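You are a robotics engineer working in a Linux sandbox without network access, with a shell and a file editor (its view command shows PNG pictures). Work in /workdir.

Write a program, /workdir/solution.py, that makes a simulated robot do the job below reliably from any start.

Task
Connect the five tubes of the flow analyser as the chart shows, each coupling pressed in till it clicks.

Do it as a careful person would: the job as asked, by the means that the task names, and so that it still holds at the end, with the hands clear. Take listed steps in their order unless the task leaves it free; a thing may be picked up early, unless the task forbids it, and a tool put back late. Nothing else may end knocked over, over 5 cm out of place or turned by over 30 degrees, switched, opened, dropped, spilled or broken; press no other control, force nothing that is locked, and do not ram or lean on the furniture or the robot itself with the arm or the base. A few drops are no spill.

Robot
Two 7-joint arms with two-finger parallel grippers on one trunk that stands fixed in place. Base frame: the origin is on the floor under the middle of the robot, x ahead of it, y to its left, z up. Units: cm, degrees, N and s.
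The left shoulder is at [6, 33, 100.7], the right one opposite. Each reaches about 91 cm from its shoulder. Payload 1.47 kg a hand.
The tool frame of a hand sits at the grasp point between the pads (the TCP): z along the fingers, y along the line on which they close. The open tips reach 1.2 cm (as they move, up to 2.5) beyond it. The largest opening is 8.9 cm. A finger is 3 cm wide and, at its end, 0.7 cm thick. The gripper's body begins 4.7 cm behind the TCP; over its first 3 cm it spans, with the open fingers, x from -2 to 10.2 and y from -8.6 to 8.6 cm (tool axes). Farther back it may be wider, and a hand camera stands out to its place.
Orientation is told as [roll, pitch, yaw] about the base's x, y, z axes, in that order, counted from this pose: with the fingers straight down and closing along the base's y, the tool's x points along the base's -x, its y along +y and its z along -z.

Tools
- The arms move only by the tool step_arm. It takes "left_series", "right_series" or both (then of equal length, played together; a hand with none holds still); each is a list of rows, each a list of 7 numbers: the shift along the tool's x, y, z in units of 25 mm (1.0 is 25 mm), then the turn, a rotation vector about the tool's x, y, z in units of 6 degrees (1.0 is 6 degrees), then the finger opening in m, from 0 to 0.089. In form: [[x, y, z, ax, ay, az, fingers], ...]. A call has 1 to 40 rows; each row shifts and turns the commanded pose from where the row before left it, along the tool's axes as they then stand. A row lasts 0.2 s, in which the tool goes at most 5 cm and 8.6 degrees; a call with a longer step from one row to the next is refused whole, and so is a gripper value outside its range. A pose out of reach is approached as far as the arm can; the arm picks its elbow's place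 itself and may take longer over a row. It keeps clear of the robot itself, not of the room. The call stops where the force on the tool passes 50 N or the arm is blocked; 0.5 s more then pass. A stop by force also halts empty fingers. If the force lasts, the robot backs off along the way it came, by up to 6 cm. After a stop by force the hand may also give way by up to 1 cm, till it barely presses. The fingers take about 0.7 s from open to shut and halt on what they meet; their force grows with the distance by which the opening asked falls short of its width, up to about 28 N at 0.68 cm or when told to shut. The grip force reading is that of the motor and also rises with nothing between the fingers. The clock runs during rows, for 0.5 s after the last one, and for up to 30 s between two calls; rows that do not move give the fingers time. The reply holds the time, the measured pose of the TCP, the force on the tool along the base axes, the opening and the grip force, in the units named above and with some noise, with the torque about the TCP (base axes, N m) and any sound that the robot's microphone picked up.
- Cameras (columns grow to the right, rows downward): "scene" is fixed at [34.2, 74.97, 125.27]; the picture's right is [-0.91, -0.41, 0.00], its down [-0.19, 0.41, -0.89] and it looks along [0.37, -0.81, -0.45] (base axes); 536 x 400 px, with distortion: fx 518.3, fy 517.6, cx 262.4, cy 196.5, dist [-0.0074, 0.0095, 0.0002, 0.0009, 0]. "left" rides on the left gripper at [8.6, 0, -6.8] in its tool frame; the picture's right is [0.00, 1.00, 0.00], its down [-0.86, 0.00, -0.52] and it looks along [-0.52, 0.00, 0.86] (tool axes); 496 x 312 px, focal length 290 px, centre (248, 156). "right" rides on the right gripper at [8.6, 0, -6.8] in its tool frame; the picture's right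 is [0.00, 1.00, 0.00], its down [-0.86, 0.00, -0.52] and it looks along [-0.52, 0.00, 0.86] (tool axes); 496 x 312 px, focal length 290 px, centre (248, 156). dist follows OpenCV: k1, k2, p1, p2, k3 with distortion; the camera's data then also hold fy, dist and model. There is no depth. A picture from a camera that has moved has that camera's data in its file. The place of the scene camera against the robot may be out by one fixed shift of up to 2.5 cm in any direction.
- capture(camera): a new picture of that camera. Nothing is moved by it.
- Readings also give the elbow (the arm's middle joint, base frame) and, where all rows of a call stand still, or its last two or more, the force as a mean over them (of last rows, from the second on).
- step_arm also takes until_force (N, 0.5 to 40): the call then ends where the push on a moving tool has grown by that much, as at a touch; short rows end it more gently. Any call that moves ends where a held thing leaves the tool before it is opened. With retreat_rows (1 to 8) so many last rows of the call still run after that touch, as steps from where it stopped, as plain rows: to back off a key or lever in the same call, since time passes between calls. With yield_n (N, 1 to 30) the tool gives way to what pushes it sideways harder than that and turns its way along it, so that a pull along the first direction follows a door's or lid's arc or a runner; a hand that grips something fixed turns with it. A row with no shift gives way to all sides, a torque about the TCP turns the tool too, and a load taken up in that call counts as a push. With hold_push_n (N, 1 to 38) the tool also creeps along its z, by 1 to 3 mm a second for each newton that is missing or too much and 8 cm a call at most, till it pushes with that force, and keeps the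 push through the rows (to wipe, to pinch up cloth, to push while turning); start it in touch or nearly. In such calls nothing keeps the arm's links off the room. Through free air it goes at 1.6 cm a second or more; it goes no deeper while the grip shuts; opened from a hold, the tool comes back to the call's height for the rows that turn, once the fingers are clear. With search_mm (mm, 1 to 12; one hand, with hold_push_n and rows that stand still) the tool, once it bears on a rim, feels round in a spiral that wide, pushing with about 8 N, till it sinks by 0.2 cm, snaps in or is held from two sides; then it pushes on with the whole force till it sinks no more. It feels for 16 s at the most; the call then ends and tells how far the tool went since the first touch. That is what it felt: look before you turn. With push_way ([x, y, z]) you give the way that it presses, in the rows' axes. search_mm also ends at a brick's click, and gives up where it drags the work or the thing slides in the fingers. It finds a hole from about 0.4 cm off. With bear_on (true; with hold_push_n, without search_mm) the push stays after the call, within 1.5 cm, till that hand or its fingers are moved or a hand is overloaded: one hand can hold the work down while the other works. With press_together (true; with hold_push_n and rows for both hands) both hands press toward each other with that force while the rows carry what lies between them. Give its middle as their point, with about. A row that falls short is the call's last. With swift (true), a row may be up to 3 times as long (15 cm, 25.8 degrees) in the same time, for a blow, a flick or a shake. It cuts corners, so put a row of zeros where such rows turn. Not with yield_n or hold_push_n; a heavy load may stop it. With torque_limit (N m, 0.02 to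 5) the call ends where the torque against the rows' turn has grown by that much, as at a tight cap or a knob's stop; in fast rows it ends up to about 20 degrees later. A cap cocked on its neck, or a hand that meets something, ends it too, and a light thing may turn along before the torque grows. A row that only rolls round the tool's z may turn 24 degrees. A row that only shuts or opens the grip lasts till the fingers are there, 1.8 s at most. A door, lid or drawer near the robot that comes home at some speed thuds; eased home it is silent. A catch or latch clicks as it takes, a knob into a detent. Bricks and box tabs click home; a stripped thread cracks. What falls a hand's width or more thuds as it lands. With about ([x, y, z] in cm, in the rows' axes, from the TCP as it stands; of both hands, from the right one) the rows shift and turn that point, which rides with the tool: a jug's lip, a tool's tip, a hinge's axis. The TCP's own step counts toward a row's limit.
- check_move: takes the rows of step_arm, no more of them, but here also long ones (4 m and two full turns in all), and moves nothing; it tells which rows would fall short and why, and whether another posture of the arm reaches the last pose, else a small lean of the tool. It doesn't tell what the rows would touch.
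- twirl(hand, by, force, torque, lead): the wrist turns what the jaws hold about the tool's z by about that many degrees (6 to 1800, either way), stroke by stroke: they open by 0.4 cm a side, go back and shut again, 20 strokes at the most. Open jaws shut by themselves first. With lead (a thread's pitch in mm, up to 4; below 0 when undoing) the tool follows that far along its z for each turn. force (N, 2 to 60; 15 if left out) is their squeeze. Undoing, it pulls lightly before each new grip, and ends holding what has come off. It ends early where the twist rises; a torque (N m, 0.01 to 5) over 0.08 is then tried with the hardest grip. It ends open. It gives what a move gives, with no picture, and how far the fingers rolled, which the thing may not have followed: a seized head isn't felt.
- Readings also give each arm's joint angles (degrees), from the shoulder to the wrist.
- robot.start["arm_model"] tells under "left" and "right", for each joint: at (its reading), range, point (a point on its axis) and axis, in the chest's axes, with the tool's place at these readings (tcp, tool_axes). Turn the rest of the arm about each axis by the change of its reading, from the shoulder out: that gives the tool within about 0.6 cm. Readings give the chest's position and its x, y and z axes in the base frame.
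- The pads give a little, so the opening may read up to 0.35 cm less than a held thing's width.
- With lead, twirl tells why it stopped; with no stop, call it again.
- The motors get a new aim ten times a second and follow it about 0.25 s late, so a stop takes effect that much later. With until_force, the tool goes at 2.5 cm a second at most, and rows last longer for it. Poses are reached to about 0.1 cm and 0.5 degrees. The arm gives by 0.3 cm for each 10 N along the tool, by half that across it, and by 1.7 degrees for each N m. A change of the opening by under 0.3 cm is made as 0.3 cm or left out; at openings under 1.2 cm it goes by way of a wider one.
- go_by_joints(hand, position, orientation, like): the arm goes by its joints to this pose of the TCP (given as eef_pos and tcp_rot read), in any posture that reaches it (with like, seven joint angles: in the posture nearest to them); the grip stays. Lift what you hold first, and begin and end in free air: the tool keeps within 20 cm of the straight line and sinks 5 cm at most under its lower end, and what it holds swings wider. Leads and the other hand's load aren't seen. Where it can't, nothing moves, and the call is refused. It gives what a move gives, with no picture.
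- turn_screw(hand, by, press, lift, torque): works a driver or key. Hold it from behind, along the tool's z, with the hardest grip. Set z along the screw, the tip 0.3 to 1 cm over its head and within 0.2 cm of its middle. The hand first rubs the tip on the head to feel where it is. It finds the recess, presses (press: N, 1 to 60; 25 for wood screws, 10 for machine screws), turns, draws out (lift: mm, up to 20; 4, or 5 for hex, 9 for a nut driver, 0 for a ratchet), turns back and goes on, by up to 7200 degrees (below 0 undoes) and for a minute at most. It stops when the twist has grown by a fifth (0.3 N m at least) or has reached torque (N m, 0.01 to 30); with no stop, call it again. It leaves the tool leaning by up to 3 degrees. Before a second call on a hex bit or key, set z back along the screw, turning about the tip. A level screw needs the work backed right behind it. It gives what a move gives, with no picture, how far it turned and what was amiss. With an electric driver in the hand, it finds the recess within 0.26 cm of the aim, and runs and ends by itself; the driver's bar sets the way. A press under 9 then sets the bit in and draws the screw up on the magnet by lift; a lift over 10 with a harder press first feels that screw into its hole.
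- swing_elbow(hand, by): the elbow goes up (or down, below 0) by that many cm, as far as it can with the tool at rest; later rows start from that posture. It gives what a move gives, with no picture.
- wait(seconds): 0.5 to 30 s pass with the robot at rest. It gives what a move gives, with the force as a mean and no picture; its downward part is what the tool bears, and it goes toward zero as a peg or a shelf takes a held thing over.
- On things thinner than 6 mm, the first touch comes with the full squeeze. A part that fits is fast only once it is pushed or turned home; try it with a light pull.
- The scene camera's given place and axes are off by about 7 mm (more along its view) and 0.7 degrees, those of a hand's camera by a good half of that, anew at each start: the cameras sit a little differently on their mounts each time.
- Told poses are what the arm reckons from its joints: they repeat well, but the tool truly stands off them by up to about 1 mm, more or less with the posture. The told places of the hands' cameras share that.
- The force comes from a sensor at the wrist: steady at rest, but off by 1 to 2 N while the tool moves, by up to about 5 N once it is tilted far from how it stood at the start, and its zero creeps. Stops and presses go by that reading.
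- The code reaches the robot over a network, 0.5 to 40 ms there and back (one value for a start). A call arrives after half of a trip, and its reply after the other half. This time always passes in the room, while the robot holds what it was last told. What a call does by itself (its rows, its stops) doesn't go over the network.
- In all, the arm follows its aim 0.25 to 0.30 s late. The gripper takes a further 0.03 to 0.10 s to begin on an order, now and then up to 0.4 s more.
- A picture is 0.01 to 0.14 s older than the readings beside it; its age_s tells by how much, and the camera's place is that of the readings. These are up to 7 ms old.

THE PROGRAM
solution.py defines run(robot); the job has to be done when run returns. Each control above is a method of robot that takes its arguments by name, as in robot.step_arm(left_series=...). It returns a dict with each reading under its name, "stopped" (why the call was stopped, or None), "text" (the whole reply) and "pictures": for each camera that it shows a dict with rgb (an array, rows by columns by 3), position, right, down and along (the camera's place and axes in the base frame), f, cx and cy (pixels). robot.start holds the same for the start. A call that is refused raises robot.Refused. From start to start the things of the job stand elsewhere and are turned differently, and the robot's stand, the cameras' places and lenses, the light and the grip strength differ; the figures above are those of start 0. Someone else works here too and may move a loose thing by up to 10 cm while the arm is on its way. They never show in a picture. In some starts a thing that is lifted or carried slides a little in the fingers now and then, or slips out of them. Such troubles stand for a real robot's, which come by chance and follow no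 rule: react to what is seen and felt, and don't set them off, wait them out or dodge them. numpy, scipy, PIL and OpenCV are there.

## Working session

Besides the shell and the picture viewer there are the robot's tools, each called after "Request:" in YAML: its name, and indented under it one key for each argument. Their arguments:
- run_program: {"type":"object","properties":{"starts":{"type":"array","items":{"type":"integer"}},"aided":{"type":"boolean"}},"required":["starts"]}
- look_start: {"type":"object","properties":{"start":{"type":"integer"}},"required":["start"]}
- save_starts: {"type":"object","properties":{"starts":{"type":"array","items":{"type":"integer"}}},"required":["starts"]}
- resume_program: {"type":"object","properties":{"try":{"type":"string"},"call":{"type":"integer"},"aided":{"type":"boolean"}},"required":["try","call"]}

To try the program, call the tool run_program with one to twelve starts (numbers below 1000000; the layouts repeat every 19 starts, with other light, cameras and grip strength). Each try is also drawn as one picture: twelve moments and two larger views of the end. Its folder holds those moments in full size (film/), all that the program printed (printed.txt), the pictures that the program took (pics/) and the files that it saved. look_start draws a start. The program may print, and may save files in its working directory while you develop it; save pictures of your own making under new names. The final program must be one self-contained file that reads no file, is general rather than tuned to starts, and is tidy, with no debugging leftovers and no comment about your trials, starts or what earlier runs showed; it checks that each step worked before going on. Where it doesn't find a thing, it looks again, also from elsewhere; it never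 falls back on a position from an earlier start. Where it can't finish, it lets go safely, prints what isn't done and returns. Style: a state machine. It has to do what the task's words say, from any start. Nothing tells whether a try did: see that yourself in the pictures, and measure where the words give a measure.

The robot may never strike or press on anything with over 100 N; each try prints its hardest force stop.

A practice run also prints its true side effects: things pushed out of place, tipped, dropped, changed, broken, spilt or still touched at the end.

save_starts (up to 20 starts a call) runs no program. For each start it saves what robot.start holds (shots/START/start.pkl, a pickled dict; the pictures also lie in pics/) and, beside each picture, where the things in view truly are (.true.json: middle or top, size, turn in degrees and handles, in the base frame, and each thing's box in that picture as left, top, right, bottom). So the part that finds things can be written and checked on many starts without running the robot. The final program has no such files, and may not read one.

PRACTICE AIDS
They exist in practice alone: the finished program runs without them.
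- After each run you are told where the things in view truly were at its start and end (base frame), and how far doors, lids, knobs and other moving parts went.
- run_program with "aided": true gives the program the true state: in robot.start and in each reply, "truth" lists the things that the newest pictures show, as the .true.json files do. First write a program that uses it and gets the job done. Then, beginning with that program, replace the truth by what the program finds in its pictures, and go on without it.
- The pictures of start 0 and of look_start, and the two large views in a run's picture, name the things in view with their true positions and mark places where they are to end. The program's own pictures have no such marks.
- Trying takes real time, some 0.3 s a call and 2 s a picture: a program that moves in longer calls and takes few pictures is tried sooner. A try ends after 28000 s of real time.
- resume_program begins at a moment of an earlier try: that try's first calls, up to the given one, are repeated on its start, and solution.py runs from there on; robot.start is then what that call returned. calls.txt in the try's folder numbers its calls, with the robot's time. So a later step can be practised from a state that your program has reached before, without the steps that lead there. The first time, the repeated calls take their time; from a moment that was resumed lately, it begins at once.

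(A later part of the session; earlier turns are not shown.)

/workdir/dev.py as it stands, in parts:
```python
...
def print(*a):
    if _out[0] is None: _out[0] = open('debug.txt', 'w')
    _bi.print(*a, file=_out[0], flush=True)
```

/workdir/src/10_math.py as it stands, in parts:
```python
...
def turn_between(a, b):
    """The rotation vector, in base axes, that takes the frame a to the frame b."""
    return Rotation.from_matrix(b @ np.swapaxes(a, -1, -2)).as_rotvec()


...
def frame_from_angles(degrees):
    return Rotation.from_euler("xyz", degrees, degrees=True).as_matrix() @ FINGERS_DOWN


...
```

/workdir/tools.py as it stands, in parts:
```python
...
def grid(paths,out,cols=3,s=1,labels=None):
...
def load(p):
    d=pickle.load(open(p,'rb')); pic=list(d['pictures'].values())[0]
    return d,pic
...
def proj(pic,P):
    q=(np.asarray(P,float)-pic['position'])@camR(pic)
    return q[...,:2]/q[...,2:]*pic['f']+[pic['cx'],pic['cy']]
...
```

Request:
run_program:
  starts: [44,45,46,47,48,49,50,51,52,53,54,55]
  aided: true

```text
start 44: the program ran to its end; ended at 34 s after 26 calls; force stops 0; side effects: none; picture: runs/014_start44/film.png
truly, at the start (base frame, cm): red tube middle [68.7, 14.5, 75.5]; red coupling middle [62.8, 10.4, 73.7], turned -44.0 degrees; red coupling middle [78.8, 13.5, 73.7], turned -83.0 degrees; yellow tube middle [81.9, 32.3, 73.7]; yellow coupling middle [79.9, 24.9, 73.7], turned 134.0 degrees; yellow coupling middle [85.3, 23.9, 73.8], turned -112.0 degrees; blue tube middle [67.2, 21.9, 75.1]; blue coupling middle [70.7, 26.1, 73.7], turned 113.0 degrees; blue coupling middle [58.3, 20.4, 73.7], turned 6.0 degrees; green tube middle [74.7, -32.1, 74.0]; green coupling middle [58.4, -35.2, 73.8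], turned -144.0 degrees; orange tube middle [64.9, -31.0, 75.2]; orange coupling middle [73.0, -32.7, 74.3], turned 127.0 degrees; orange coupling middle [56.3, -26.7, 73.8], turned -100.0 degrees
truly, at the end (base frame, cm): red tube middle [68.7, 14.5, 75.5]; red coupling middle [62.8, 10.4, 73.7], turned -44.0 degrees; red coupling middle [78.8, 13.5, 73.7], turned -83.0 degrees; yellow tube middle [81.9, 32.3, 73.7]; yellow coupling middle [79.9, 24.9, 73.7], turned 134.0 degrees; yellow coupling middle [85.3, 23.9, 73.8], turned -112.0 degrees; blue tube middle [67.2, 21.9, 75.1]; blue coupling middle [70.7, 26.1, 73.7], turned 113.0 degrees; blue coupling middle [58.3, 20.4, 73.7], turned 6.0 degrees; green tube middle [74.7, -32.1, 74.0]; green coupling middle [58.4, -35.2, 73.8], turned -144.0 degrees; green coupling middle [86.2, -23.8, 73.7], turned -21.0 degrees; orange tube middle [64.9, -31.0, 75.2]; orange coupling middle [73.0, -32.7, 74.3], turned 127.0 degrees; orange coupling middle [56.3, -26.7, 73.8], turned -100.0 degrees

start 45: the program ran to its end; ended at 32 s after 26 calls; force stops 0; side effects: none; picture: runs/014_start45/film.png
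truly, at the start (base frame, cm): red tube middle [81.5, 7.6, 75.6]; red coupling middle [77.0, 8.8, 73.7], turned -125.0 degrees; red coupling middle [87.6, 13.3, 74.2], turned -49.0 degrees; yellow tube middle [70.0, 5.7, 74.1]; yellow coupling middle [82.6, -0.2, 73.7], turned -158.0 degrees; yellow coupling middle [54.7, 5.7, 73.8], turned -158.0 degrees; blue tube middle [59.2, 20.1, 73.5]; blue coupling middle [64.0, 19.2, 73.8], turned 58.0 degrees; blue coupling middle [69.0, 19.7, 73.8], turned 35.0 degrees; green tube middle [65.4, -52.3, 76.2]; green coupling middle [63.5, -49.2, 73.7], turned -101.0 degrees; green coupling middle [70.1, -48.5, 73.7], turned 112.0 degrees; orange tube middle [67.9, -38.9, 75.1]; orange coupling middle [54.6, -40.0, 74.0], turned -158.0 degrees
truly, at the end (base frame, cm): red tube middle [81.5, 7.6, 75.6]; red coupling middle [77.0, 8.8, 73.7], turned -125.0 degrees; red coupling middle [87.6, 13.3, 74.2], turned -49.0 degrees; yellow tube middle [70.0, 5.7, 74.1]; yellow coupling middle [82.6, -0.2, 73.7], turned -158.0 degrees; yellow coupling middle [54.7, 5.7, 73.8], turned -158.0 degrees; blue tube middle [59.2, 20.1, 73.5]; blue coupling middle [64.0, 19.2, 73.8], turned 58.0 degrees; blue coupling middle [69.0, 19.7, 73.8], turned 35.0 degrees; green tube middle [65.4, -52.3, 76.2]; green coupling middle [63.5, -49.2, 73.7], turned -101.0 degrees; green coupling middle [70.1, -48.5, 73.7], turned 112.0 degrees; orange tube middle [67.9, -38.9, 75.1]; orange coupling middle [80.7, -32.3, 74.0], turned -164.0 degrees; orange coupling middle [54.6, -40.0, 74.0], turned -158.0 degrees

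start 46: the program ran to its end; ended at 38 s after 29 calls; force stops 0; side effects: none; picture: runs/014_start46/film.png
truly, at the start (base frame, cm): red tube middle [87.3, 41.3, 73.6]; red coupling middle [84.3, 35.0, 73.8], turned -36.0 degrees; red coupling middle [89.6, 33.5, 73.7], turned 39.0 degrees; yellow tube middle [77.7, 26.8, 75.8]; yellow coupling middle [73.9, 33.2, 73.8], turned 126.0 degrees; yellow coupling middle [78.3, 34.3, 73.8], turned 56.0 degrees; blue tube middle [76.2, 32.6, 75.6]; blue coupling middle [68.5, 34.6, 73.8], turned 133.0 degrees; blue coupling middle [74.0, 24.2, 73.9], turned -116.0 degrees; green tube middle [62.6, -37.2, 75.7]; green coupling middle [63.5, -34.0, 73.7], turned -109.0 degrees; green coupling middle [69.6, -33.2, 73.7], turned 139.0 degrees; orange tube middle [83.4, -12.8, 73.8]; orange coupling middle [83.6, -5.3, 73.8], turned -31.0 degrees; orange coupling middle [80.6, -15.0, 73.9], turned 135.0 degrees
truly, at the end (base frame, cm): red tube middle [87.3, 41.3, 73.6]; red coupling middle [84.3, 35.0, 73.8], turned -36.0 degrees; red coupling middle [89.6, 33.5, 73.7], turned 39.0 degrees; yellow tube middle [77.7, 26.8, 75.8]; yellow coupling middle [73.9, 33.2, 73.8], turned 126.0 degrees; yellow coupling middle [78.3, 34.3, 73.8], turned 56.0 degrees; blue tube middle [76.2, 32.6, 75.6]; blue coupling middle [68.5, 34.6, 73.8], turned 133.0 degrees; blue coupling middle [74.0, 24.2, 73.9], turned -116.0 degrees; green tube middle [62.6, -37.2, 75.7]; green coupling middle [63.5, -34.0, 73.7], turned -109.0 degrees; green coupling middle [69.6, -33.2, 73.7], turned 139.0 degrees; orange tube middle [83.4, -12.8, 73.8]; orange coupling middle [83.6, -5.3, 73.8], turned -31.0 degrees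; orange coupling middle [80.6, -15.0, 73.9], turned 135.0 degrees

start 47: the program ran to its end; ended at 33 s after 26 calls; force stops 0; side effects: none; picture: runs/014_start47/film.png
truly, at the start (base frame, cm): red tube middle [78.6, 29.0, 73.9]; red coupling middle [87.3, 31.4, 73.9], turned -128.0 degrees; red coupling middle [66.7, 18.9, 74.2], turned -142.0 degrees; yellow tube middle [80.8, 35.8, 74.0]; yellow coupling middle [75.2, 29.1, 74.0], turned 131.0 degrees; yellow coupling middle [79.9, 28.3, 73.8], turned -152.0 degrees; blue tube middle [57.6, 21.9, 73.6]; blue coupling middle [55.7, 7.0, 73.7], turned 68.0 degrees; blue coupling middle [65.2, 33.6, 73.8], turned 12.0 degrees; green tube middle [69.7, -25.4, 73.5]; green coupling middle [82.2, -17.8, 73.7], turned -111.0 degrees; green coupling middle [55.9, -21.3, 73.7], turned -42.0 degrees; orange tube middle [59.7, -34.9, 74.0]; orange coupling middle [52.0, -38.5, 73.8], turned -179.0 degrees; orange coupling middle [55.0, -35.4, 73.8], turned -63.0 degrees
truly, at the end (base frame, cm): red tube middle [78.6, 29.0, 73.9]; red coupling middle [87.3, 31.4, 73.9], turned -128.0 degrees; red coupling middle [66.7, 18.9, 74.2], turned -142.0 degrees; yellow tube middle [80.8, 35.8, 74.0]; yellow coupling middle [75.2, 29.1, 74.0], turned 131.0 degrees; yellow coupling middle [79.9, 28.3, 73.8], turned -152.0 degrees; blue tube middle [57.6, 21.9, 73.6]; blue coupling middle [55.7, 7.0, 73.7], turned 68.0 degrees; blue coupling middle [65.2, 33.6, 73.8], turned 12.0 degrees; green tube middle [69.7, -25.4, 73.5]; green coupling middle [82.2, -17.8, 73.7], turned -111.0 degrees; green coupling middle [55.9, -21.3, 73.7], turned -42.0 degrees; orange tube middle [59.7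, -34.9, 74.0]; orange coupling middle [52.0, -38.5, 73.8], turned -179.0 degrees; orange coupling middle [55.0, -35.4, 73.8], turned -63.0 degrees

start 48: the program ran to its end; ended at 35 s after 27 calls; force stops 0; side effects: none; picture: runs/014_start48/film.png
truly, at the start (base frame, cm): red tube middle [63.9, 34.5, 76.0]; red coupling middle [55.5, 35.2, 73.8], turned -135.0 degrees; red coupling middle [62.3, 23.6, 73.8], turned -110.0 degrees; yellow tube middle [69.2, 21.7, 74.1]; yellow coupling middle [57.4, 19.9, 73.8], turned 135.0 degrees; blue tube middle [52.5, 19.5, 73.7]; blue coupling middle [52.3, 11.3, 73.7], turned 154.0 degrees; blue coupling middle [57.0, 12.9, 73.8], turned -94.0 degrees; green tube middle [65.6, -37.4, 75.3]; green coupling middle [65.3, -34.6, 73.8], turned -135.0 degrees; green coupling middle [68.8, -33.2, 73.8], turned 14.0 degrees; orange tube middle [68.9, -5.6, 77.8]; orange coupling middle [56.0, -6.1, 73.8], turned -143.0 degrees
truly, at the end (base frame, cm): red tube middle [63.9, 34.5, 76.0]; red coupling middle [55.5, 35.2, 73.8], turned -135.0 degrees; red coupling middle [62.3, 23.6, 73.8], turned -110.0 degrees; yellow tube middle [69.2, 21.7, 74.1]; yellow coupling middle [57.4, 19.9, 73.8], turned 135.0 degrees; blue tube middle [52.5, 19.5, 73.7]; blue coupling middle [52.3, 11.3, 73.7], turned 154.0 degrees; blue coupling middle [57.0, 12.9, 73.8], turned -94.0 degrees; green tube middle [65.6, -37.4, 75.3]; green coupling middle [65.3, -34.6, 73.8], turned -135.0 degrees; green coupling middle [68.8, -33.2, 73.8], turned 14.0 degrees; orange tube middle [68.9, -5.6, 77.8]; orange coupling middle [78.1, -6.6, 73.9], turned -135.0 degrees; orange coupling middle [56.0, -6.1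, 73.8], turned -143.0 degrees

start 49: the program ran to its end; ended at 35 s after 26 calls; force stops 0; side effects: none; picture: runs/014_start49/film.png
truly, at the start (base frame, cm): red tube middle [83.1, 5.3, 75.4]; red coupling middle [82.0, 4.5, 73.7], turned -61.0 degrees; yellow tube middle [60.8, 10.7, 74.1]; yellow coupling middle [54.7, 2.9, 73.7], turned 4.0 degrees; yellow coupling middle [66.4, 9.4, 74.5], turned 144.0 degrees; blue tube middle [54.3, 3.3, 75.2]; blue coupling middle [55.5, -5.7, 73.8], turned 32.0 degrees; blue coupling middle [53.8, 13.3, 73.7], turned 7.0 degrees; green tube middle [65.3, -57.5, 74.2]; green coupling middle [63.5, -49.1, 73.8], turned 74.0 degrees; green coupling middle [68.3, -49.5, 73.7], turned -88.0 degrees; orange tube middle [72.2, -38.2, 75.1]; orange coupling middle [60.0, -37.5, 73.8], turned -167.0 degrees
truly, at the end (base frame, cm): red tube middle [83.1, 5.3, 75.4]; red coupling middle [78.0, 0.2, 73.7], turned 135.0 degrees; red coupling middle [82.0, 4.5, 73.7], turned -61.0 degrees; yellow tube middle [60.8, 10.7, 74.1]; yellow coupling middle [54.7, 2.9, 73.7], turned 4.0 degrees; yellow coupling middle [66.4, 9.4, 74.5], turned 144.0 degrees; blue tube middle [54.3, 3.3, 75.2]; blue coupling middle [55.5, -5.7, 73.8], turned 32.0 degrees; blue coupling middle [53.8, 13.3, 73.7], turned 7.0 degrees; green tube middle [65.3, -57.5, 74.2]; green coupling middle [63.5, -49.1, 73.8], turned 74.0 degrees; green coupling middle [68.3, -49.5, 73.7], turned -88.0 degrees; orange tube middle [72.2, -38.2, 75.1]; orange coupling middle [60.0, -37.5, 73.8], turned -167.0 degrees; orange coupling middle [79.4, -33.9, 73.7], turned 129.0 degrees

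start 50: the program ran to its end; ended at 34 s after 27 calls; force stops 0; side effects: none; picture: runs/014_start50/film.png
truly, at the start (base frame, cm): red tube middle [84.6, 23.6, 76.6]; red coupling middle [80.5, 21.1, 73.7], turned -100.0 degrees; red coupling middle [87.3, 21.5, 73.7], turned 78.0 degrees; yellow tube middle [79.9, 41.1, 74.6]; yellow coupling middle [75.3, 33.5, 73.7], turned 36.0 degrees; yellow coupling middle [80.3, 34.2, 73.8], turned -97.0 degrees; blue tube middle [65.5, 27.6, 74.9]; blue coupling middle [58.3, 32.3, 73.8], turned -161.0 degrees; blue coupling middle [60.9, 23.6, 73.8], turned 44.0 degrees; green tube middle [71.1, -24.9, 74.2]; green coupling middle [57.7, -23.4, 73.9], turned -108.0 degrees; green coupling middle [84.4, -26.4, 73.7], turned 77.0 degrees; orange tube middle [50.5, -25.6, 73.6]; orange coupling middle [60.3, -33.8, 73.8], turned 13.0 degrees; orange coupling middle [53.6, -17.1, 73.8], turned -39.0 degrees
truly, at the end (base frame, cm): red tube middle [84.6, 23.6, 76.6]; red coupling middle [80.5, 21.1, 73.7], turned -100.0 degrees; red coupling middle [87.3, 21.5, 73.7], turned 78.0 degrees; yellow tube middle [79.9, 41.1, 74.6]; yellow coupling middle [75.3, 33.5, 73.7], turned 36.0 degrees; yellow coupling middle [80.3, 34.2, 73.8], turned -97.0 degrees; blue tube middle [65.5, 27.6, 74.9]; blue coupling middle [58.3, 32.3, 73.8], turned -161.0 degrees; blue coupling middle [60.9, 23.6, 73.8], turned 44.0 degrees; green tube middle [71.1, -24.9, 74.2]; green coupling middle [57.7, -23.4, 73.9], turned -108.0 degrees; green coupling middle [84.4, -26.4, 73.7], turned 77.0 degrees; orange tube middle [50.5, -25.6, 73.6]; orange coupling middle [60.3, -33.8, 73.8], turned 13.0 degrees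; orange coupling middle [53.6, -17.1, 73.8], turned -39.0 degrees

start 51: the program ran to its end; ended at 34 s after 26 calls; force stops 0; side effects: none; picture: runs/014_start51/film.png
truly, at the start (base frame, cm): red tube middle [79.8, 8.1, 74.3]; red coupling middle [81.6, 13.8, 73.7], turned 126.0 degrees; red coupling middle [80.2, -1.8, 73.8], turned -59.0 degrees; yellow tube middle [55.2, 3.6, 73.6]; yellow coupling middle [55.4, 18.8, 73.7], turned -92.0 degrees; yellow coupling middle [56.0, -8.9, 73.8], turned 17.0 degrees; blue tube middle [52.2, 4.3, 73.8]; blue coupling middle [56.6, -2.6, 73.7], turned 0.0 degrees; blue coupling middle [55.0, 10.3, 73.8], turned -30.0 degrees; green tube middle [59.8, -31.6, 74.9]; green coupling middle [61.1, -40.0, 73.7], turned 93.0 degrees; green coupling middle [68.3, -32.6, 74.0], turned 152.0 degrees; orange tube middle [83.9, -47.8, 73.7]; orange coupling middle [73.9, -45.1, 73.7], turned 152.0 degrees
truly, at the end (base frame, cm): red tube middle [79.8, 8.1, 74.3]; red coupling middle [81.6, 13.8, 73.7], turned 126.0 degrees; red coupling middle [80.2, -1.8, 73.8], turned -59.0 degrees; yellow tube middle [55.2, 3.6, 73.6]; yellow coupling middle [55.4, 18.8, 73.7], turned -92.0 degrees; yellow coupling middle [56.0, -8.9, 73.8], turned 17.0 degrees; blue tube middle [52.2, 4.3, 73.8]; blue coupling middle [56.6, -2.6, 73.7], turned 0.0 degrees; blue coupling middle [55.0, 10.3, 73.8], turned -30.0 degrees; green tube middle [59.8, -31.6, 74.9]; green coupling middle [61.1, -40.0, 73.7], turned 93.0 degrees; green coupling middle [68.3, -32.6, 74.0], turned 152.0 degrees; orange tube middle [83.9, -47.8, 73.7]; orange coupling middle [73.9, -45.1, 73.7], turned 152.0 degrees; orange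 coupling middle [79.5, -44.8, 73.8], turned -153.0 degrees

start 52: the program ran to its end; ended at 38 s after 29 calls; force stops 0; side effects: none; picture: runs/014_start52/film.png
truly, at the start (base frame, cm): red tube middle [86.0, 29.2, 75.5]; red coupling middle [85.5, 21.4, 73.7], turned -114.0 degrees; red coupling middle [89.5, 34.7, 73.7], turned 49.0 degrees; yellow tube middle [75.8, 29.8, 75.7]; yellow coupling middle [79.0, 34.9, 73.8], turned 13.0 degrees; yellow coupling middle [83.5, 34.6, 73.7], turned -147.0 degrees; blue tube middle [73.4, 41.9, 73.6]; blue coupling middle [70.5, 34.9, 73.7], turned 131.0 degrees; blue coupling middle [75.7, 33.6, 73.8], turned -130.0 degrees; green tube middle [68.8, -41.8, 74.4]; green coupling middle [68.5, -34.0, 73.8], turned 67.0 degrees; green coupling middle [73.3, -34.0, 73.7], turned -117.0 degrees; orange tube middle [61.8, -23.2, 74.2]; orange coupling middle [56.4, -17.0, 73.7], turned 169.0 degrees; orange coupling middle [76.1, -22.9, 73.8], turned 47.0 degrees
truly, at the end (base frame, cm): red tube middle [86.0, 29.2, 75.5]; red coupling middle [85.5, 21.4, 73.7], turned -114.0 degrees; red coupling middle [89.5, 34.7, 73.7], turned 49.0 degrees; yellow tube middle [75.8, 29.8, 75.7]; yellow coupling middle [79.0, 34.9, 73.8], turned 13.0 degrees; yellow coupling middle [83.5, 34.6, 73.7], turned -147.0 degrees; blue tube middle [73.4, 41.9, 73.6]; blue coupling middle [70.5, 34.9, 73.7], turned 131.0 degrees; blue coupling middle [75.7, 33.6, 73.8], turned -130.0 degrees; green tube middle [68.8, -41.8, 74.4]; green coupling middle [68.5, -34.0, 73.8], turned 67.0 degrees; green coupling middle [73.3, -34.0, 73.7], turned -117.0 degrees; orange tube middle [61.8, -23.2, 74.2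]; orange coupling middle [56.4, -17.0, 73.7], turned 169.0 degrees; orange coupling middle [76.1, -22.9, 73.8], turned 47.0 degrees

start 53: the program ran to its end; ended at 39 s after 29 calls; force stops 0; side effects: none; picture: runs/014_start53/film.png
truly, at the start (base frame, cm): red tube middle [81.6, 25.2, 75.0]; red coupling middle [82.5, 23.5, 73.8], turned 37.0 degrees; red coupling middle [75.5, 23.7, 73.9], turned 85.0 degrees; yellow tube middle [83.8, 26.2, 75.7]; yellow coupling middle [79.1, 33.2, 73.7], turned -41.0 degrees; yellow coupling middle [84.2, 33.0, 73.8], turned 160.0 degrees; blue tube middle [58.1, 8.9, 73.6]; blue coupling middle [58.0, -3.0, 73.8], turned 21.0 degrees; blue coupling middle [60.2, 19.9, 73.8], turned -171.0 degrees; green tube middle [57.2, -6.0, 73.7]; green coupling middle [62.6, 4.8, 73.8], turned -18.0 degrees; green coupling middle [62.5, -19.8, 73.8], turned -29.0 degrees; orange tube middle [72.7, -16.6, 77.1]; orange coupling middle [62.4, -10.7, 74.1], turned -143.0 degrees
truly, at the end (base frame, cm): red tube middle [81.6, 25.2, 75.0]; red coupling middle [82.5, 23.5, 73.8], turned 37.0 degrees; red coupling middle [75.5, 23.7, 73.9], turned 85.0 degrees; yellow tube middle [83.8, 26.2, 75.7]; yellow coupling middle [79.1, 33.2, 73.7], turned -41.0 degrees; yellow coupling middle [84.2, 33.0, 73.8], turned 160.0 degrees; blue tube middle [58.1, 8.9, 73.6]; blue coupling middle [58.0, -3.0, 73.8], turned 21.0 degrees; blue coupling middle [60.2, 19.9, 73.8], turned -171.0 degrees; green tube middle [57.2, -6.0, 73.7]; green coupling middle [62.6, 4.8, 73.8], turned -18.0 degrees; green coupling middle [62.5, -19.8, 73.8], turned -29.0 degrees; orange tube middle [72.7, -16.6, 77.1];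 orange coupling middle [62.4, -10.7, 74.1], turned -143.0 degrees

start 54: the program ran to its end; ended at 34 s after 27 calls; force stops 0; side effects: none; picture: runs/014_start54/film.png
truly, at the start (base frame, cm): red tube middle [71.8, 29.3, 73.9]; red coupling middle [83.1, 32.4, 74.1], turned 121.0 degrees; red coupling middle [59.9, 22.5, 73.8], turned -68.0 degrees; yellow tube middle [60.6, 15.7, 75.2]; yellow coupling middle [56.1, 7.6, 73.7], turned 77.0 degrees; yellow coupling middle [61.6, 13.0, 73.8], turned 121.0 degrees; blue tube middle [63.8, 20.5, 73.4]; blue coupling middle [62.0, 7.7, 74.1], turned -166.0 degrees; blue coupling middle [64.3, 35.3, 73.8], turned 63.0 degrees; green tube middle [76.2, -38.0, 73.6]; green coupling middle [63.6, -33.3, 74.2], turned 61.0 degrees; green coupling middle [91.3, -34.6, 73.7], turned -176.0 degrees; orange tube middle [65.6, -28.0, 74.2]; orange coupling middle [62.8, -20.3, 73.8], turned 34.0 degrees; orange coupling middle [74.9, -21.9, 74.2], turned 22.0 degrees
truly, at the end (base frame, cm): red tube middle [71.8, 29.3, 73.9]; red coupling middle [83.1, 32.4, 74.1], turned 121.0 degrees; red coupling middle [59.9, 22.5, 73.8], turned -68.0 degrees; yellow tube middle [60.6, 15.7, 75.2]; yellow coupling middle [56.1, 7.6, 73.7], turned 77.0 degrees; yellow coupling middle [61.6, 13.0, 73.8], turned 121.0 degrees; blue tube middle [63.8, 20.5, 73.4]; blue coupling middle [62.0, 7.7, 74.1], turned -166.0 degrees; blue coupling middle [64.3, 35.3, 73.8], turned 63.0 degrees; green tube middle [76.2, -38.0, 73.6]; green coupling middle [63.6, -33.3, 74.2], turned 61.0 degrees; orange tube middle [65.6, -28.0, 74.2]; orange coupling middle [62.8, -20.3, 73.8], turned 34.0 degrees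; orange coupling middle [74.9, -21.9, 74.2], turned 22.0 degrees

start 55: the program ran to its end; ended at 29 s after 24 calls; force stops 0; side effects: none; picture: runs/014_start55/film.png
truly, at the start (base frame, cm): red tube middle [62.7, 29.3, 74.4]; red coupling middle [64.5, 24.0, 73.9], turned -141.0 degrees; red coupling middle [53.4, 29.9, 73.8], turned -101.0 degrees; yellow tube middle [73.4, 28.7, 74.5]; yellow coupling middle [74.6, 35.0, 73.7], turned 157.0 degrees; yellow coupling middle [78.3, 33.7, 73.8], turned 93.0 degrees; blue tube middle [66.3, 22.9, 74.0]; blue coupling middle [82.3, 22.9, 73.7], turned -135.0 degrees; blue coupling middle [55.8, 25.5, 73.7], turned -159.0 degrees; green tube middle [49.1, -17.5, 74.3]; green coupling middle [53.3, -8.6, 73.8], turned 73.0 degrees; green coupling middle [54.7, -14.4, 73.8], turned 14.0 degrees; orange tube middle [68.7, 7.4, 77.9]; orange coupling middle [57.1, 7.8, 73.9], turned -100.0 degrees
truly, at the end (base frame, cm): red tube middle [62.7, 29.3, 74.4]; red coupling middle [64.5, 24.0, 73.9], turned -141.0 degrees; red coupling middle [53.4, 29.9, 73.8], turned -101.0 degrees; yellow tube middle [73.4, 28.7, 74.5]; yellow coupling middle [74.6, 35.0, 73.7], turned 157.0 degrees; yellow coupling middle [78.3, 33.7, 73.8], turned 93.0 degrees; blue tube middle [66.3, 22.9, 74.0]; blue coupling middle [82.3, 22.9, 73.7], turned -135.0 degrees; blue coupling middle [55.8, 25.5, 73.7], turned -159.0 degrees; green tube middle [49.1, -17.5, 74.3]; green coupling middle [53.3, -8.6, 73.8], turned 73.0 degrees; green coupling middle [54.7, -14.4, 73.8], turned 14.0 degrees; orange tube middle [68.7, 7.4, 77.9]; orange coupling middle [57.1, 7.8, 73.9], turned -100.0 degrees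; orange coupling middle [78.8, 6.4, 73.8], turned -30.0 degrees; tubing chart middle [93.9, -7.1, 86.3], turned -86.0 degrees
```

Request:
run_program:
  starts: [56]
  aided: true

```text
start 56: the program ran to its end; ended at 34 s after 27 calls; force stops 0; side effects: none; picture: runs/015_start56/film.png
truly, at the start (base frame, cm): red tube middle [62.5, 15.0, 75.8]; red coupling middle [55.0, 4.3, 73.7], turned 91.0 degrees; red coupling middle [68.4, 21.8, 73.7], turned -61.0 degrees; yellow tube middle [64.2, 16.2, 74.9]; yellow coupling middle [53.8, 16.7, 73.8], turned 15.0 degrees; yellow coupling middle [76.1, 12.8, 73.8], turned -107.0 degrees; blue tube middle [56.0, 7.6, 74.3]; blue coupling middle [58.0, -3.7, 73.7], turned -31.0 degrees; blue coupling middle [52.9, 11.0, 74.0], turned -28.0 degrees; green tube middle [73.9, -42.5, 73.8]; green coupling middle [65.4, -45.8, 73.7], turned 104.0 degrees; green coupling middle [85.8, -40.7, 73.7], turned 85.0 degrees; orange tube middle [73.1, -48.3, 73.9]
truly, at the end (base frame, cm): red tube middle [62.5, 15.0, 75.8]; red coupling middle [55.0, 4.3, 73.7], turned 91.0 degrees; red coupling middle [68.4, 21.8, 73.7], turned -61.0 degrees; yellow tube middle [64.2, 16.2, 74.9]; yellow coupling middle [53.8, 16.7, 73.8], turned 15.0 degrees; yellow coupling middle [76.1, 12.8, 73.8], turned -107.0 degrees; blue tube middle [56.0, 7.6, 74.3]; blue coupling middle [58.0, -3.7, 73.7], turned -31.0 degrees; blue coupling middle [52.9, 11.0, 74.0], turned -28.0 degrees; green tube middle [73.9, -42.5, 73.8]; green coupling middle [65.4, -45.8, 73.7], turned 104.0 degrees; green coupling middle [85.8, -40.7, 73.7], turned 85.0 degrees; orange tube middle [73.1, -48.3, 73.9]; orange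 coupling middle [75.2, -43.9, 73.7], turned 125.0 degrees; orange coupling middle [78.3, -44.9, 73.8], turned 116.0 degrees
```

```bash
cd /workdir; grep -c None runs/01[45]*/debug.txt; grep -h "REFUSED\|stopped" runs/01[45]*/debug.txt
```

```text
runs/014_start44/debug.txt:0
runs/014_start45/debug.txt:0
runs/014_start46/debug.txt:2
runs/014_start47/debug.txt:0
runs/014_start48/debug.txt:0
runs/014_start49/debug.txt:0
runs/014_start50/debug.txt:0
runs/014_start51/debug.txt:0
runs/014_start52/debug.txt:0
runs/014_start53/debug.txt:1
runs/014_start54/debug.txt:0
runs/014_start55/debug.txt:3
runs/015_start56/debug.txt:0
```

```bash
cd /workdir
cat > off.py <<'E'
import pickle,glob,numpy as np,cv2,sys,importlib,types
from tools import grid
def build(parts=None):
    src=''.join(open(f).read() for f in sorted(glob.glob('/workdir/src/*.py')))
    m=types.ModuleType('S'); open('/tmp/S.py','w').write(src); exec(compile(src,'/tmp/S.py','exec'),m.__dict__); sys.modules['S']=m; return m
def readlog(d):
    out=[]
    with open(d+'/log.pkl','rb') as f:
        while True:
            try: out.append(pickle.load(f))
            except Exception: break
    return out
def rundir(s): return sorted(glob.glob('/workdir/runs/*_start%d'%s))[-1]
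def shots(d):
    """list of (hand, picture, state, truth)"""
    L=readlog(d); st=L[0][2]; out=[]
    for name,kw,rep in L[1:]:
        if isinstance(rep,str): continue
        if name=='capture': out.append((kw['camera'],rep['pictures'][kw['camera']],st,rep.get('truth')))
        elif 'left_eef_pos' in rep: st=rep
    return L[0][2],out
SURVEY={s-38:sorted(glob.glob('/workdir/runs/01[345]_start%d'%s))[0] for s in range(38,57)}
E
cat > t_col.py <<'E'
from off import *
from tools import proj
rows={}
ims=[]
for k,d in SURVEY.items():
    st,sh=shots(d); gains={}
    for h,p,s,t in sh:
        rgb=p['rgb'].astype(np.float32)
        if h not in gains:
            m=(rgb.min(2)>50)&(rgb.max(2)<235); px=rgb[m]; g=np.median(px/px.mean(1,keepdims=True),0); gains[h]=1/g
            print(k,h,g.round(2),int(np.median(rgb)),end=' | ')
        b=rgb*gains[h]; hsv=cv2.cvtColor(b/255,cv2.COLOR_RGB2HSV)
        for x in t:
            if 'coupling' in x['name']:
                u,v=proj(p,x['centre']).round().astype(int)
                if 6<u<490 and 6<v<306:
                    w=hsv[v-6:v+7,u-6:u+7].reshape(-1,3); w=w[np.argsort(-w[:,1]*w[:,2])[:40]]
                    w[:,0]=(w[:,0]+60)%360-60
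                    if np.median(w[:,1])>0.3: rows.setdefault(x['name'],[]).append(np.median(w,0))
    ims.append(sh[1][1]['rgb'][...,::-1])
print()
for n,r in rows.items(): print(n,len(r),np.percentile(r,[1,5,50,95,99],axis=0).T.round(2).tolist())
grid(ims,'v/a.png',4,1,labels=list(SURVEY))
E
python3 t_col.py
```

```text
0 right [1.03 1.02 0.95] 114 | 0 left [1.03 1.02 0.95] 118 | 1 right [1.03 1.01 0.96] 122 | 1 left [1.06 1.01 0.93] 88 | 2 right [1.09 1.02 0.88] 101 | 2 left [1.09 1.02 0.89] 120 | 3 right [1.01 1.02 0.97] 111 | 3 left [1.03 1.02 0.94] 110 | 4 right [1.01 1.01 0.99] 108 | 4 left [1.   1.01 0.99] 122 | 5 right [1.03 1.01 0.95] 112 | 5 left [1.05 1.02 0.94] 112 | 6 right [1.01 1.01 0.98] 108 | 6 left [1.01 1.01 0.98] 117 | 7 right [1.07 1.   0.92] 141 | 7 left [1.05 1.   0.95] 117 | 8 right [1.03 1.03 0.94] 115 | 8 left [1.04 1.03 0.93] 101 | 9 right [1.03 1.03 0.94] 107 | 9 left [0.86 1.06 1.08] 120 | 10 right [1.05 1.01 0.94] 109 | 10 left [1.08 1.01 0.92] 127 | 11 right [1.   1.03 0.97] 113 | 11 left [1.04 1.03 0.93] 104 | 12 right [1.07 1.02 0.91] 135 | 12 left [1.08 1.02 0.9 ] 132 | 13 right [1.01 1.01 0.97] 123 | 13 left [1.06 1.01 0.93] 122 | 14 right [1.04 1.   0.96] 110 | 14 left [1.07 1.01 0.92] 105 | 15 right [1.02 1.   0.97] 140 | 15 left [1.02 1.   0.98] 114 | 16 right [1.   1.03 0.97] 134 | 16 left [1.02 1.04 0.94] 108 | 17 right [1.03 1.02 0.95] 122 | 17 left [1.04 1.01 0.95] 109 | 18 right [1.01 1.02 0.98] 132 | 18 left [1.01 1.02 0.97] 148 | 
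red coupling 209 [[1.29, 1.51, 2.33, 36.89, 44.26], [0.51, 0.57, 0.67, 0.73, 0.76], [0.36, 0.42, 0.56, 0.7, 0.79]]
yellow coupling 209 [[40.86, 44.89, 46.66, 47.82, 48.94], [0.56, 0.63, 0.74, 0.81, 0.83], [0.26, 0.5, 0.7, 0.84, 0.88]]
blue coupling 208 [[44.05, 222.31, 223.95, 225.4, 226.78], [0.34, 0.54, 0.63, 0.7, 0.72], [0.04, 0.39, 0.59, 0.7, 0.77]]
green coupling 198 [[132.4, 133.94, 135.84, 137.23, 137.92], [0.37, 0.44, 0.55, 0.61, 0.63], [0.31, 0.33, 0.41, 0.54, 0.58]]
orange coupling 206 [[18.44, 20.54, 22.61, 24.13, 48.89], [0.36, 0.66, 0.77, 0.83, 0.85], [0.3, 0.42, 0.64, 0.81, 0.86]]
```

View /workdir/v/a.png

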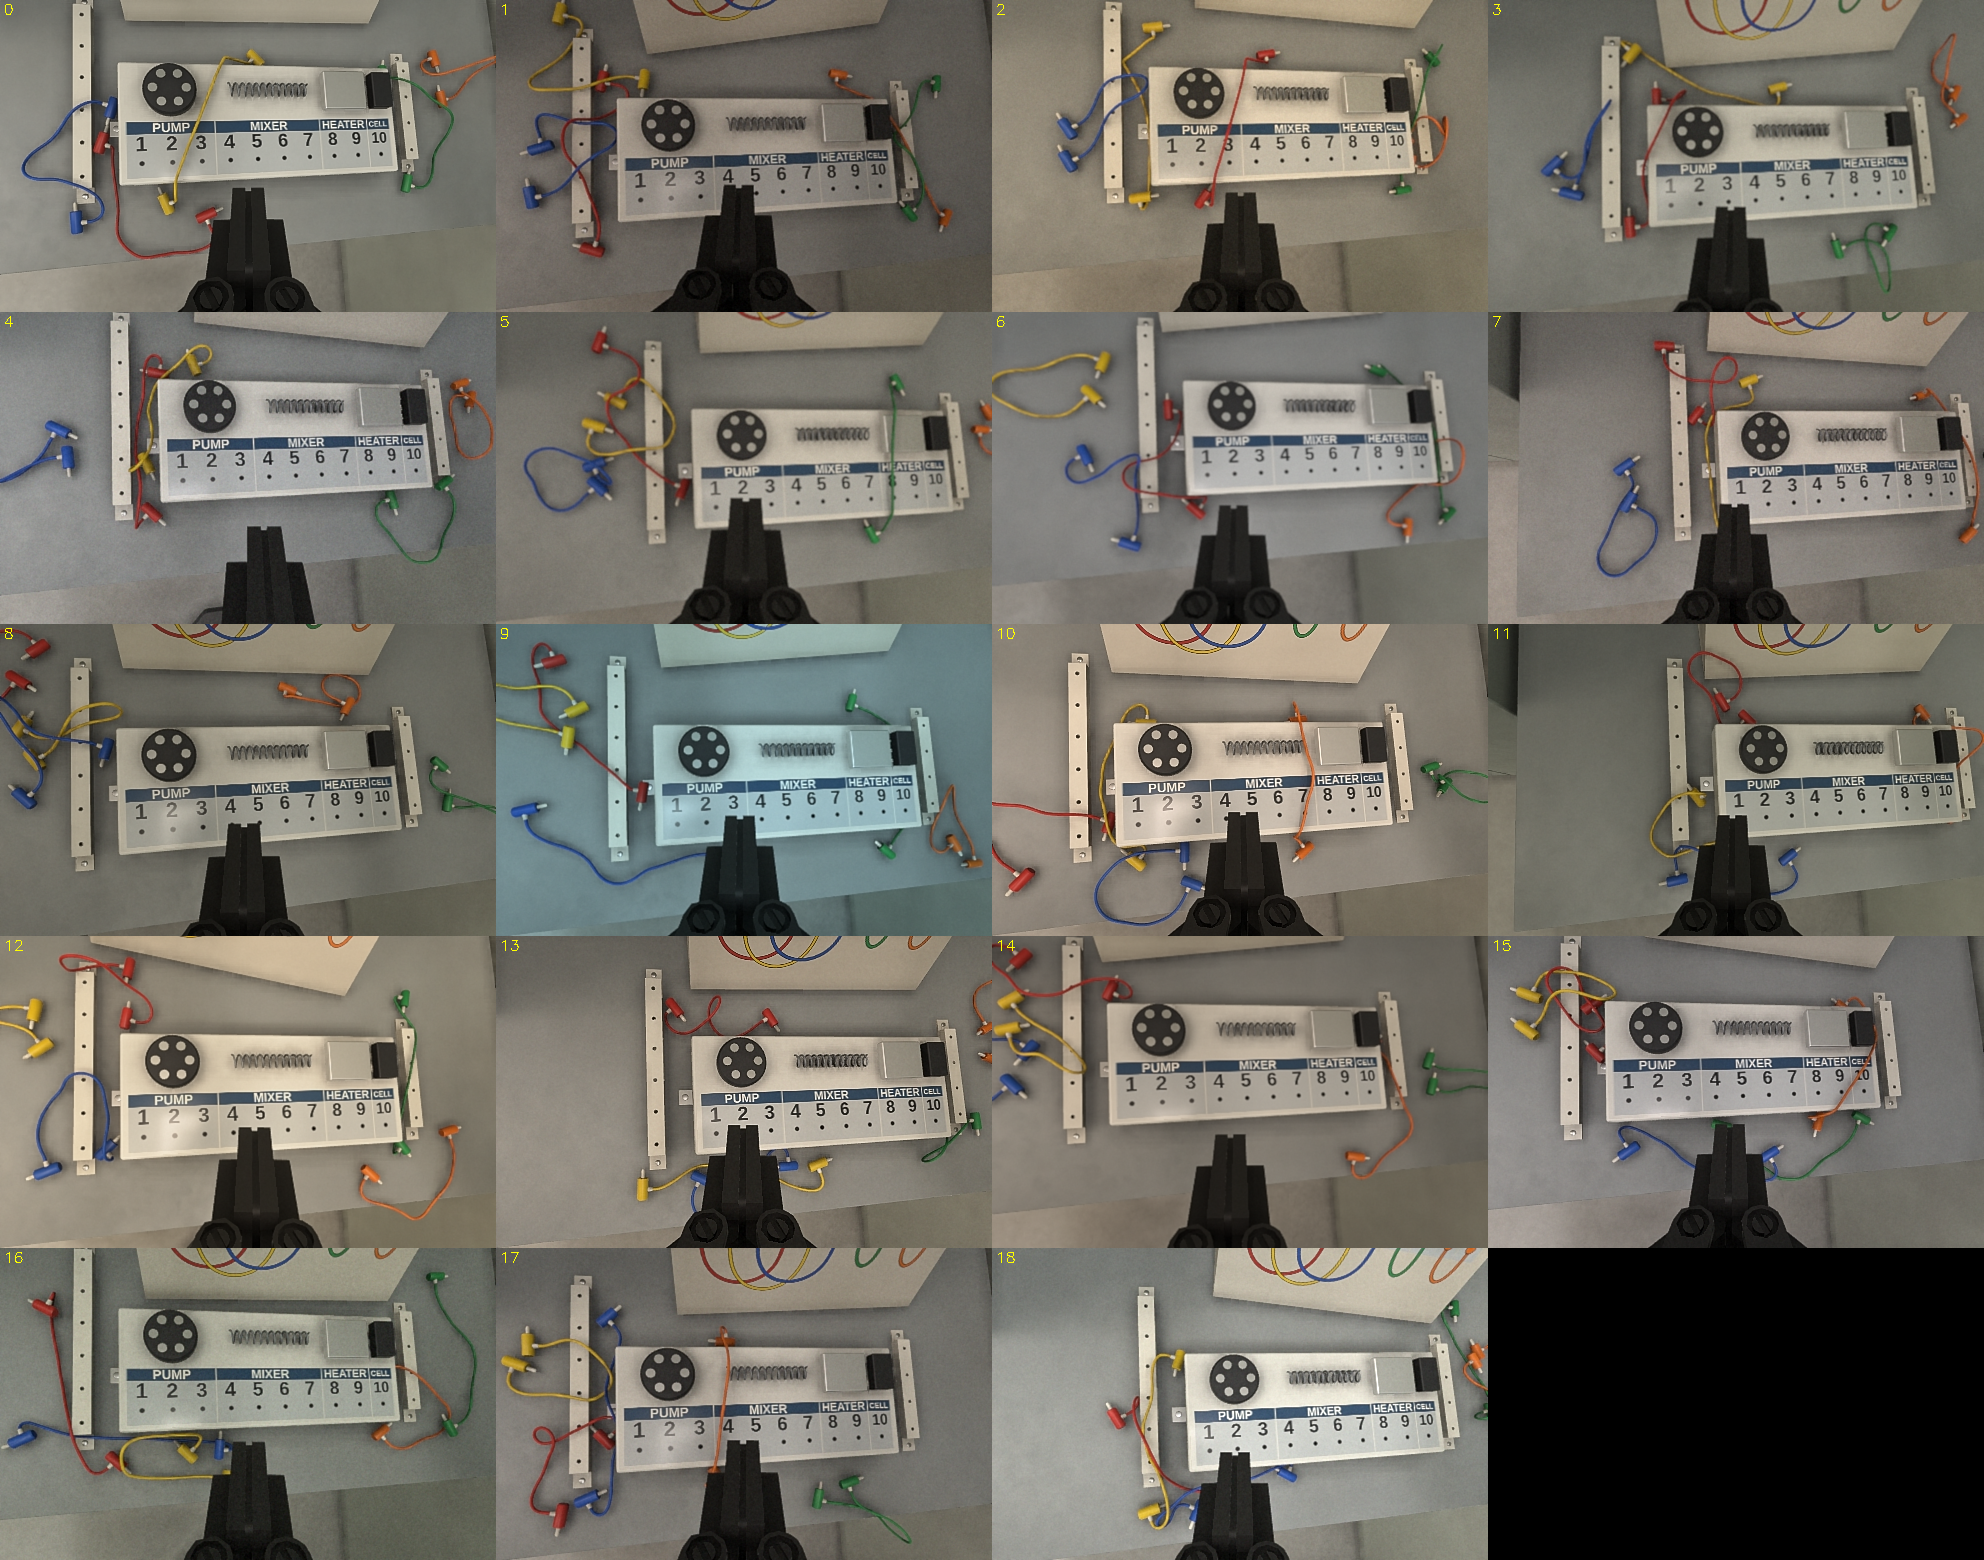

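```bash
cd /workdir; cat > t_cam.py <<'E'
from off import *
S=build()
for k,d in SURVEY.items():
    st,sh=shots(d); o=[]
    for h in ('left','right'):
        p=st['pictures'][h]; R=S.frame_from_angles(st[h+'_tcp_rot']); C=np.column_stack([p['right'],p['down'],p['along']])
        o.append((R.T@(p['position']-st[h+'_eef_pos'])).round(1).tolist()+np.degrees(S.turn_between(S.Rotation.from_matrix(S.CAMERA_AXES).as_matrix(),R.T@C)).round(1).tolist()+[p['f'],p['cx'],p['cy'],p.get('dist')])
    print(k,*o)
E
python3 t_cam.py
```

```text
0 [8.5, -0.1, -6.8, -0.0, -0.0, 0.0, 290.1, 248.0, 156.0, None] [8.6, -0.1, -6.7, 0.0, 0.0, 0.0, 290.1, 248.0, 156.0, None]
1 [8.5, -0.1, -6.8, -0.0, -0.0, -0.1, 290.1, 248.0, 156.0, None] [8.6, -0.1, -6.7, -0.0, -0.0, -0.1, 290.1, 248.0, 156.0, None]
2 [8.8, 0.1, -6.7, -0.1, 0.0, -0.1, 290.1, 248.0, 156.0, None] [8.7, 0.1, -6.7, -0.1, 0.1, -0.0, 290.1, 248.0, 156.0, None]
3 [8.8, 0.1, -6.8, -0.1, -0.0, 0.0, 290.1, 248.0, 156.0, None] [8.7, 0.1, -6.7, -0.0, -0.0, 0.1, 290.1, 248.0, 156.0, None]
4 [8.5, -0.1, -6.8, -0.1, -0.0, 0.0, 290.1, 248.0, 156.0, None] [8.6, -0.1, -6.7, -0.1, -0.0, 0.0, 290.1, 248.0, 156.0, None]
5 [8.6, -0.2, -6.7, -0.0, 0.0, 0.0, 290.1, 248.0, 156.0, None] [8.7, -0.1, -6.7, 0.0, 0.0, 0.0, 290.1, 248.0, 156.0, None]
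6 [8.7, 0.1, -6.8, -0.1, -0.1, -0.1, 290.1, 248.0, 156.0, None] [8.6, 0.1, -6.7, -0.0, -0.0, -0.0, 290.1, 248.0, 156.0, None]
7 [8.6, 0.2, -6.8, 0.1, 0.1, 0.0, 290.1, 248.0, 156.0, None] [8.6, 0.1, -6.7, 0.1, 0.1, 0.0, 290.1, 248.0, 156.0, None]
8 [8.5, -0.1, -6.7, 0.0, 0.0, -0.1, 290.1, 248.0, 156.0, None] [8.6, -0.1, -6.7, 0.0, 0.0, -0.0, 290.1, 248.0, 156.0, None]
9 [8.7, 0.2, -6.8, -0.0, 0.0, 0.0, 290.1, 248.0, 156.0, None] [8.7, 0.1, -6.7, -0.0, 0.1, -0.0, 290.1, 248.0, 156.0, None]
10 [8.6, -0.2, -6.8, -0.1, 0.0, -0.0, 290.1, 248.0, 156.0, None] [8.7, -0.1, -6.7, -0.1, 0.0, -0.0, 290.1, 248.0, 156.0, None]
11 [8.7, -0.2, -6.8, 0.1, -0.0, 0.0, 290.1, 248.0, 156.0, None] [8.7, -0.1, -6.7, 0.1, -0.0, 0.0, 290.1, 248.0, 156.0, None]
12 [8.7, -0.2, -6.7, 0.0, -0.0, -0.0, 290.1, 248.0, 156.0, None] [8.7, -0.1, -6.7, 0.0, -0.0, -0.1, 290.1, 248.0, 156.0, None]
13 [8.4, -0.0, -6.8, -0.0, -0.1, -0.1, 290.1, 248.0, 156.0, None] [8.5, -0.0, -6.7, -0.0, -0.1, -0.1, 290.1, 248.0, 156.0, None]
14 [8.5, 0.0, -6.8, -0.1, 0.0, -0.1, 290.1, 248.0, 156.0, None] [8.6, -0.0, -6.7, -0.1, -0.0, -0.0, 290.1, 248.0, 156.0, None]
15 [8.5, -0.1, -6.7, 0.0, -0.1, -0.1, 290.1, 248.0, 156.0, None] [8.6, -0.1, -6.7, 0.1, -0.1, -0.0, 290.1, 248.0, 156.0, None]
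16 [8.7, -0.1, -6.8, -0.1, -0.1, 0.1, 290.1, 248.0, 156.0, None] [8.7, -0.0, -6.7, -0.1, -0.1, 0.1, 290.1, 248.0, 156.0, None]
17 [8.5, 0.2, -6.7, -0.0, 0.1, 0.1, 290.1, 248.0, 156.0, None] [8.5, 0.1, -6.7, -0.0, 0.0, 0.1, 290.1, 248.0, 156.0, None]
18 [8.5, 0.0, -6.7, 0.0, -0.1, -0.1, 290.1, 248.0, 156.0, None] [8.5, -0.1, -6.7, 0.0, -0.1, -0.1, 290.1, 248.0, 156.0, None]
```

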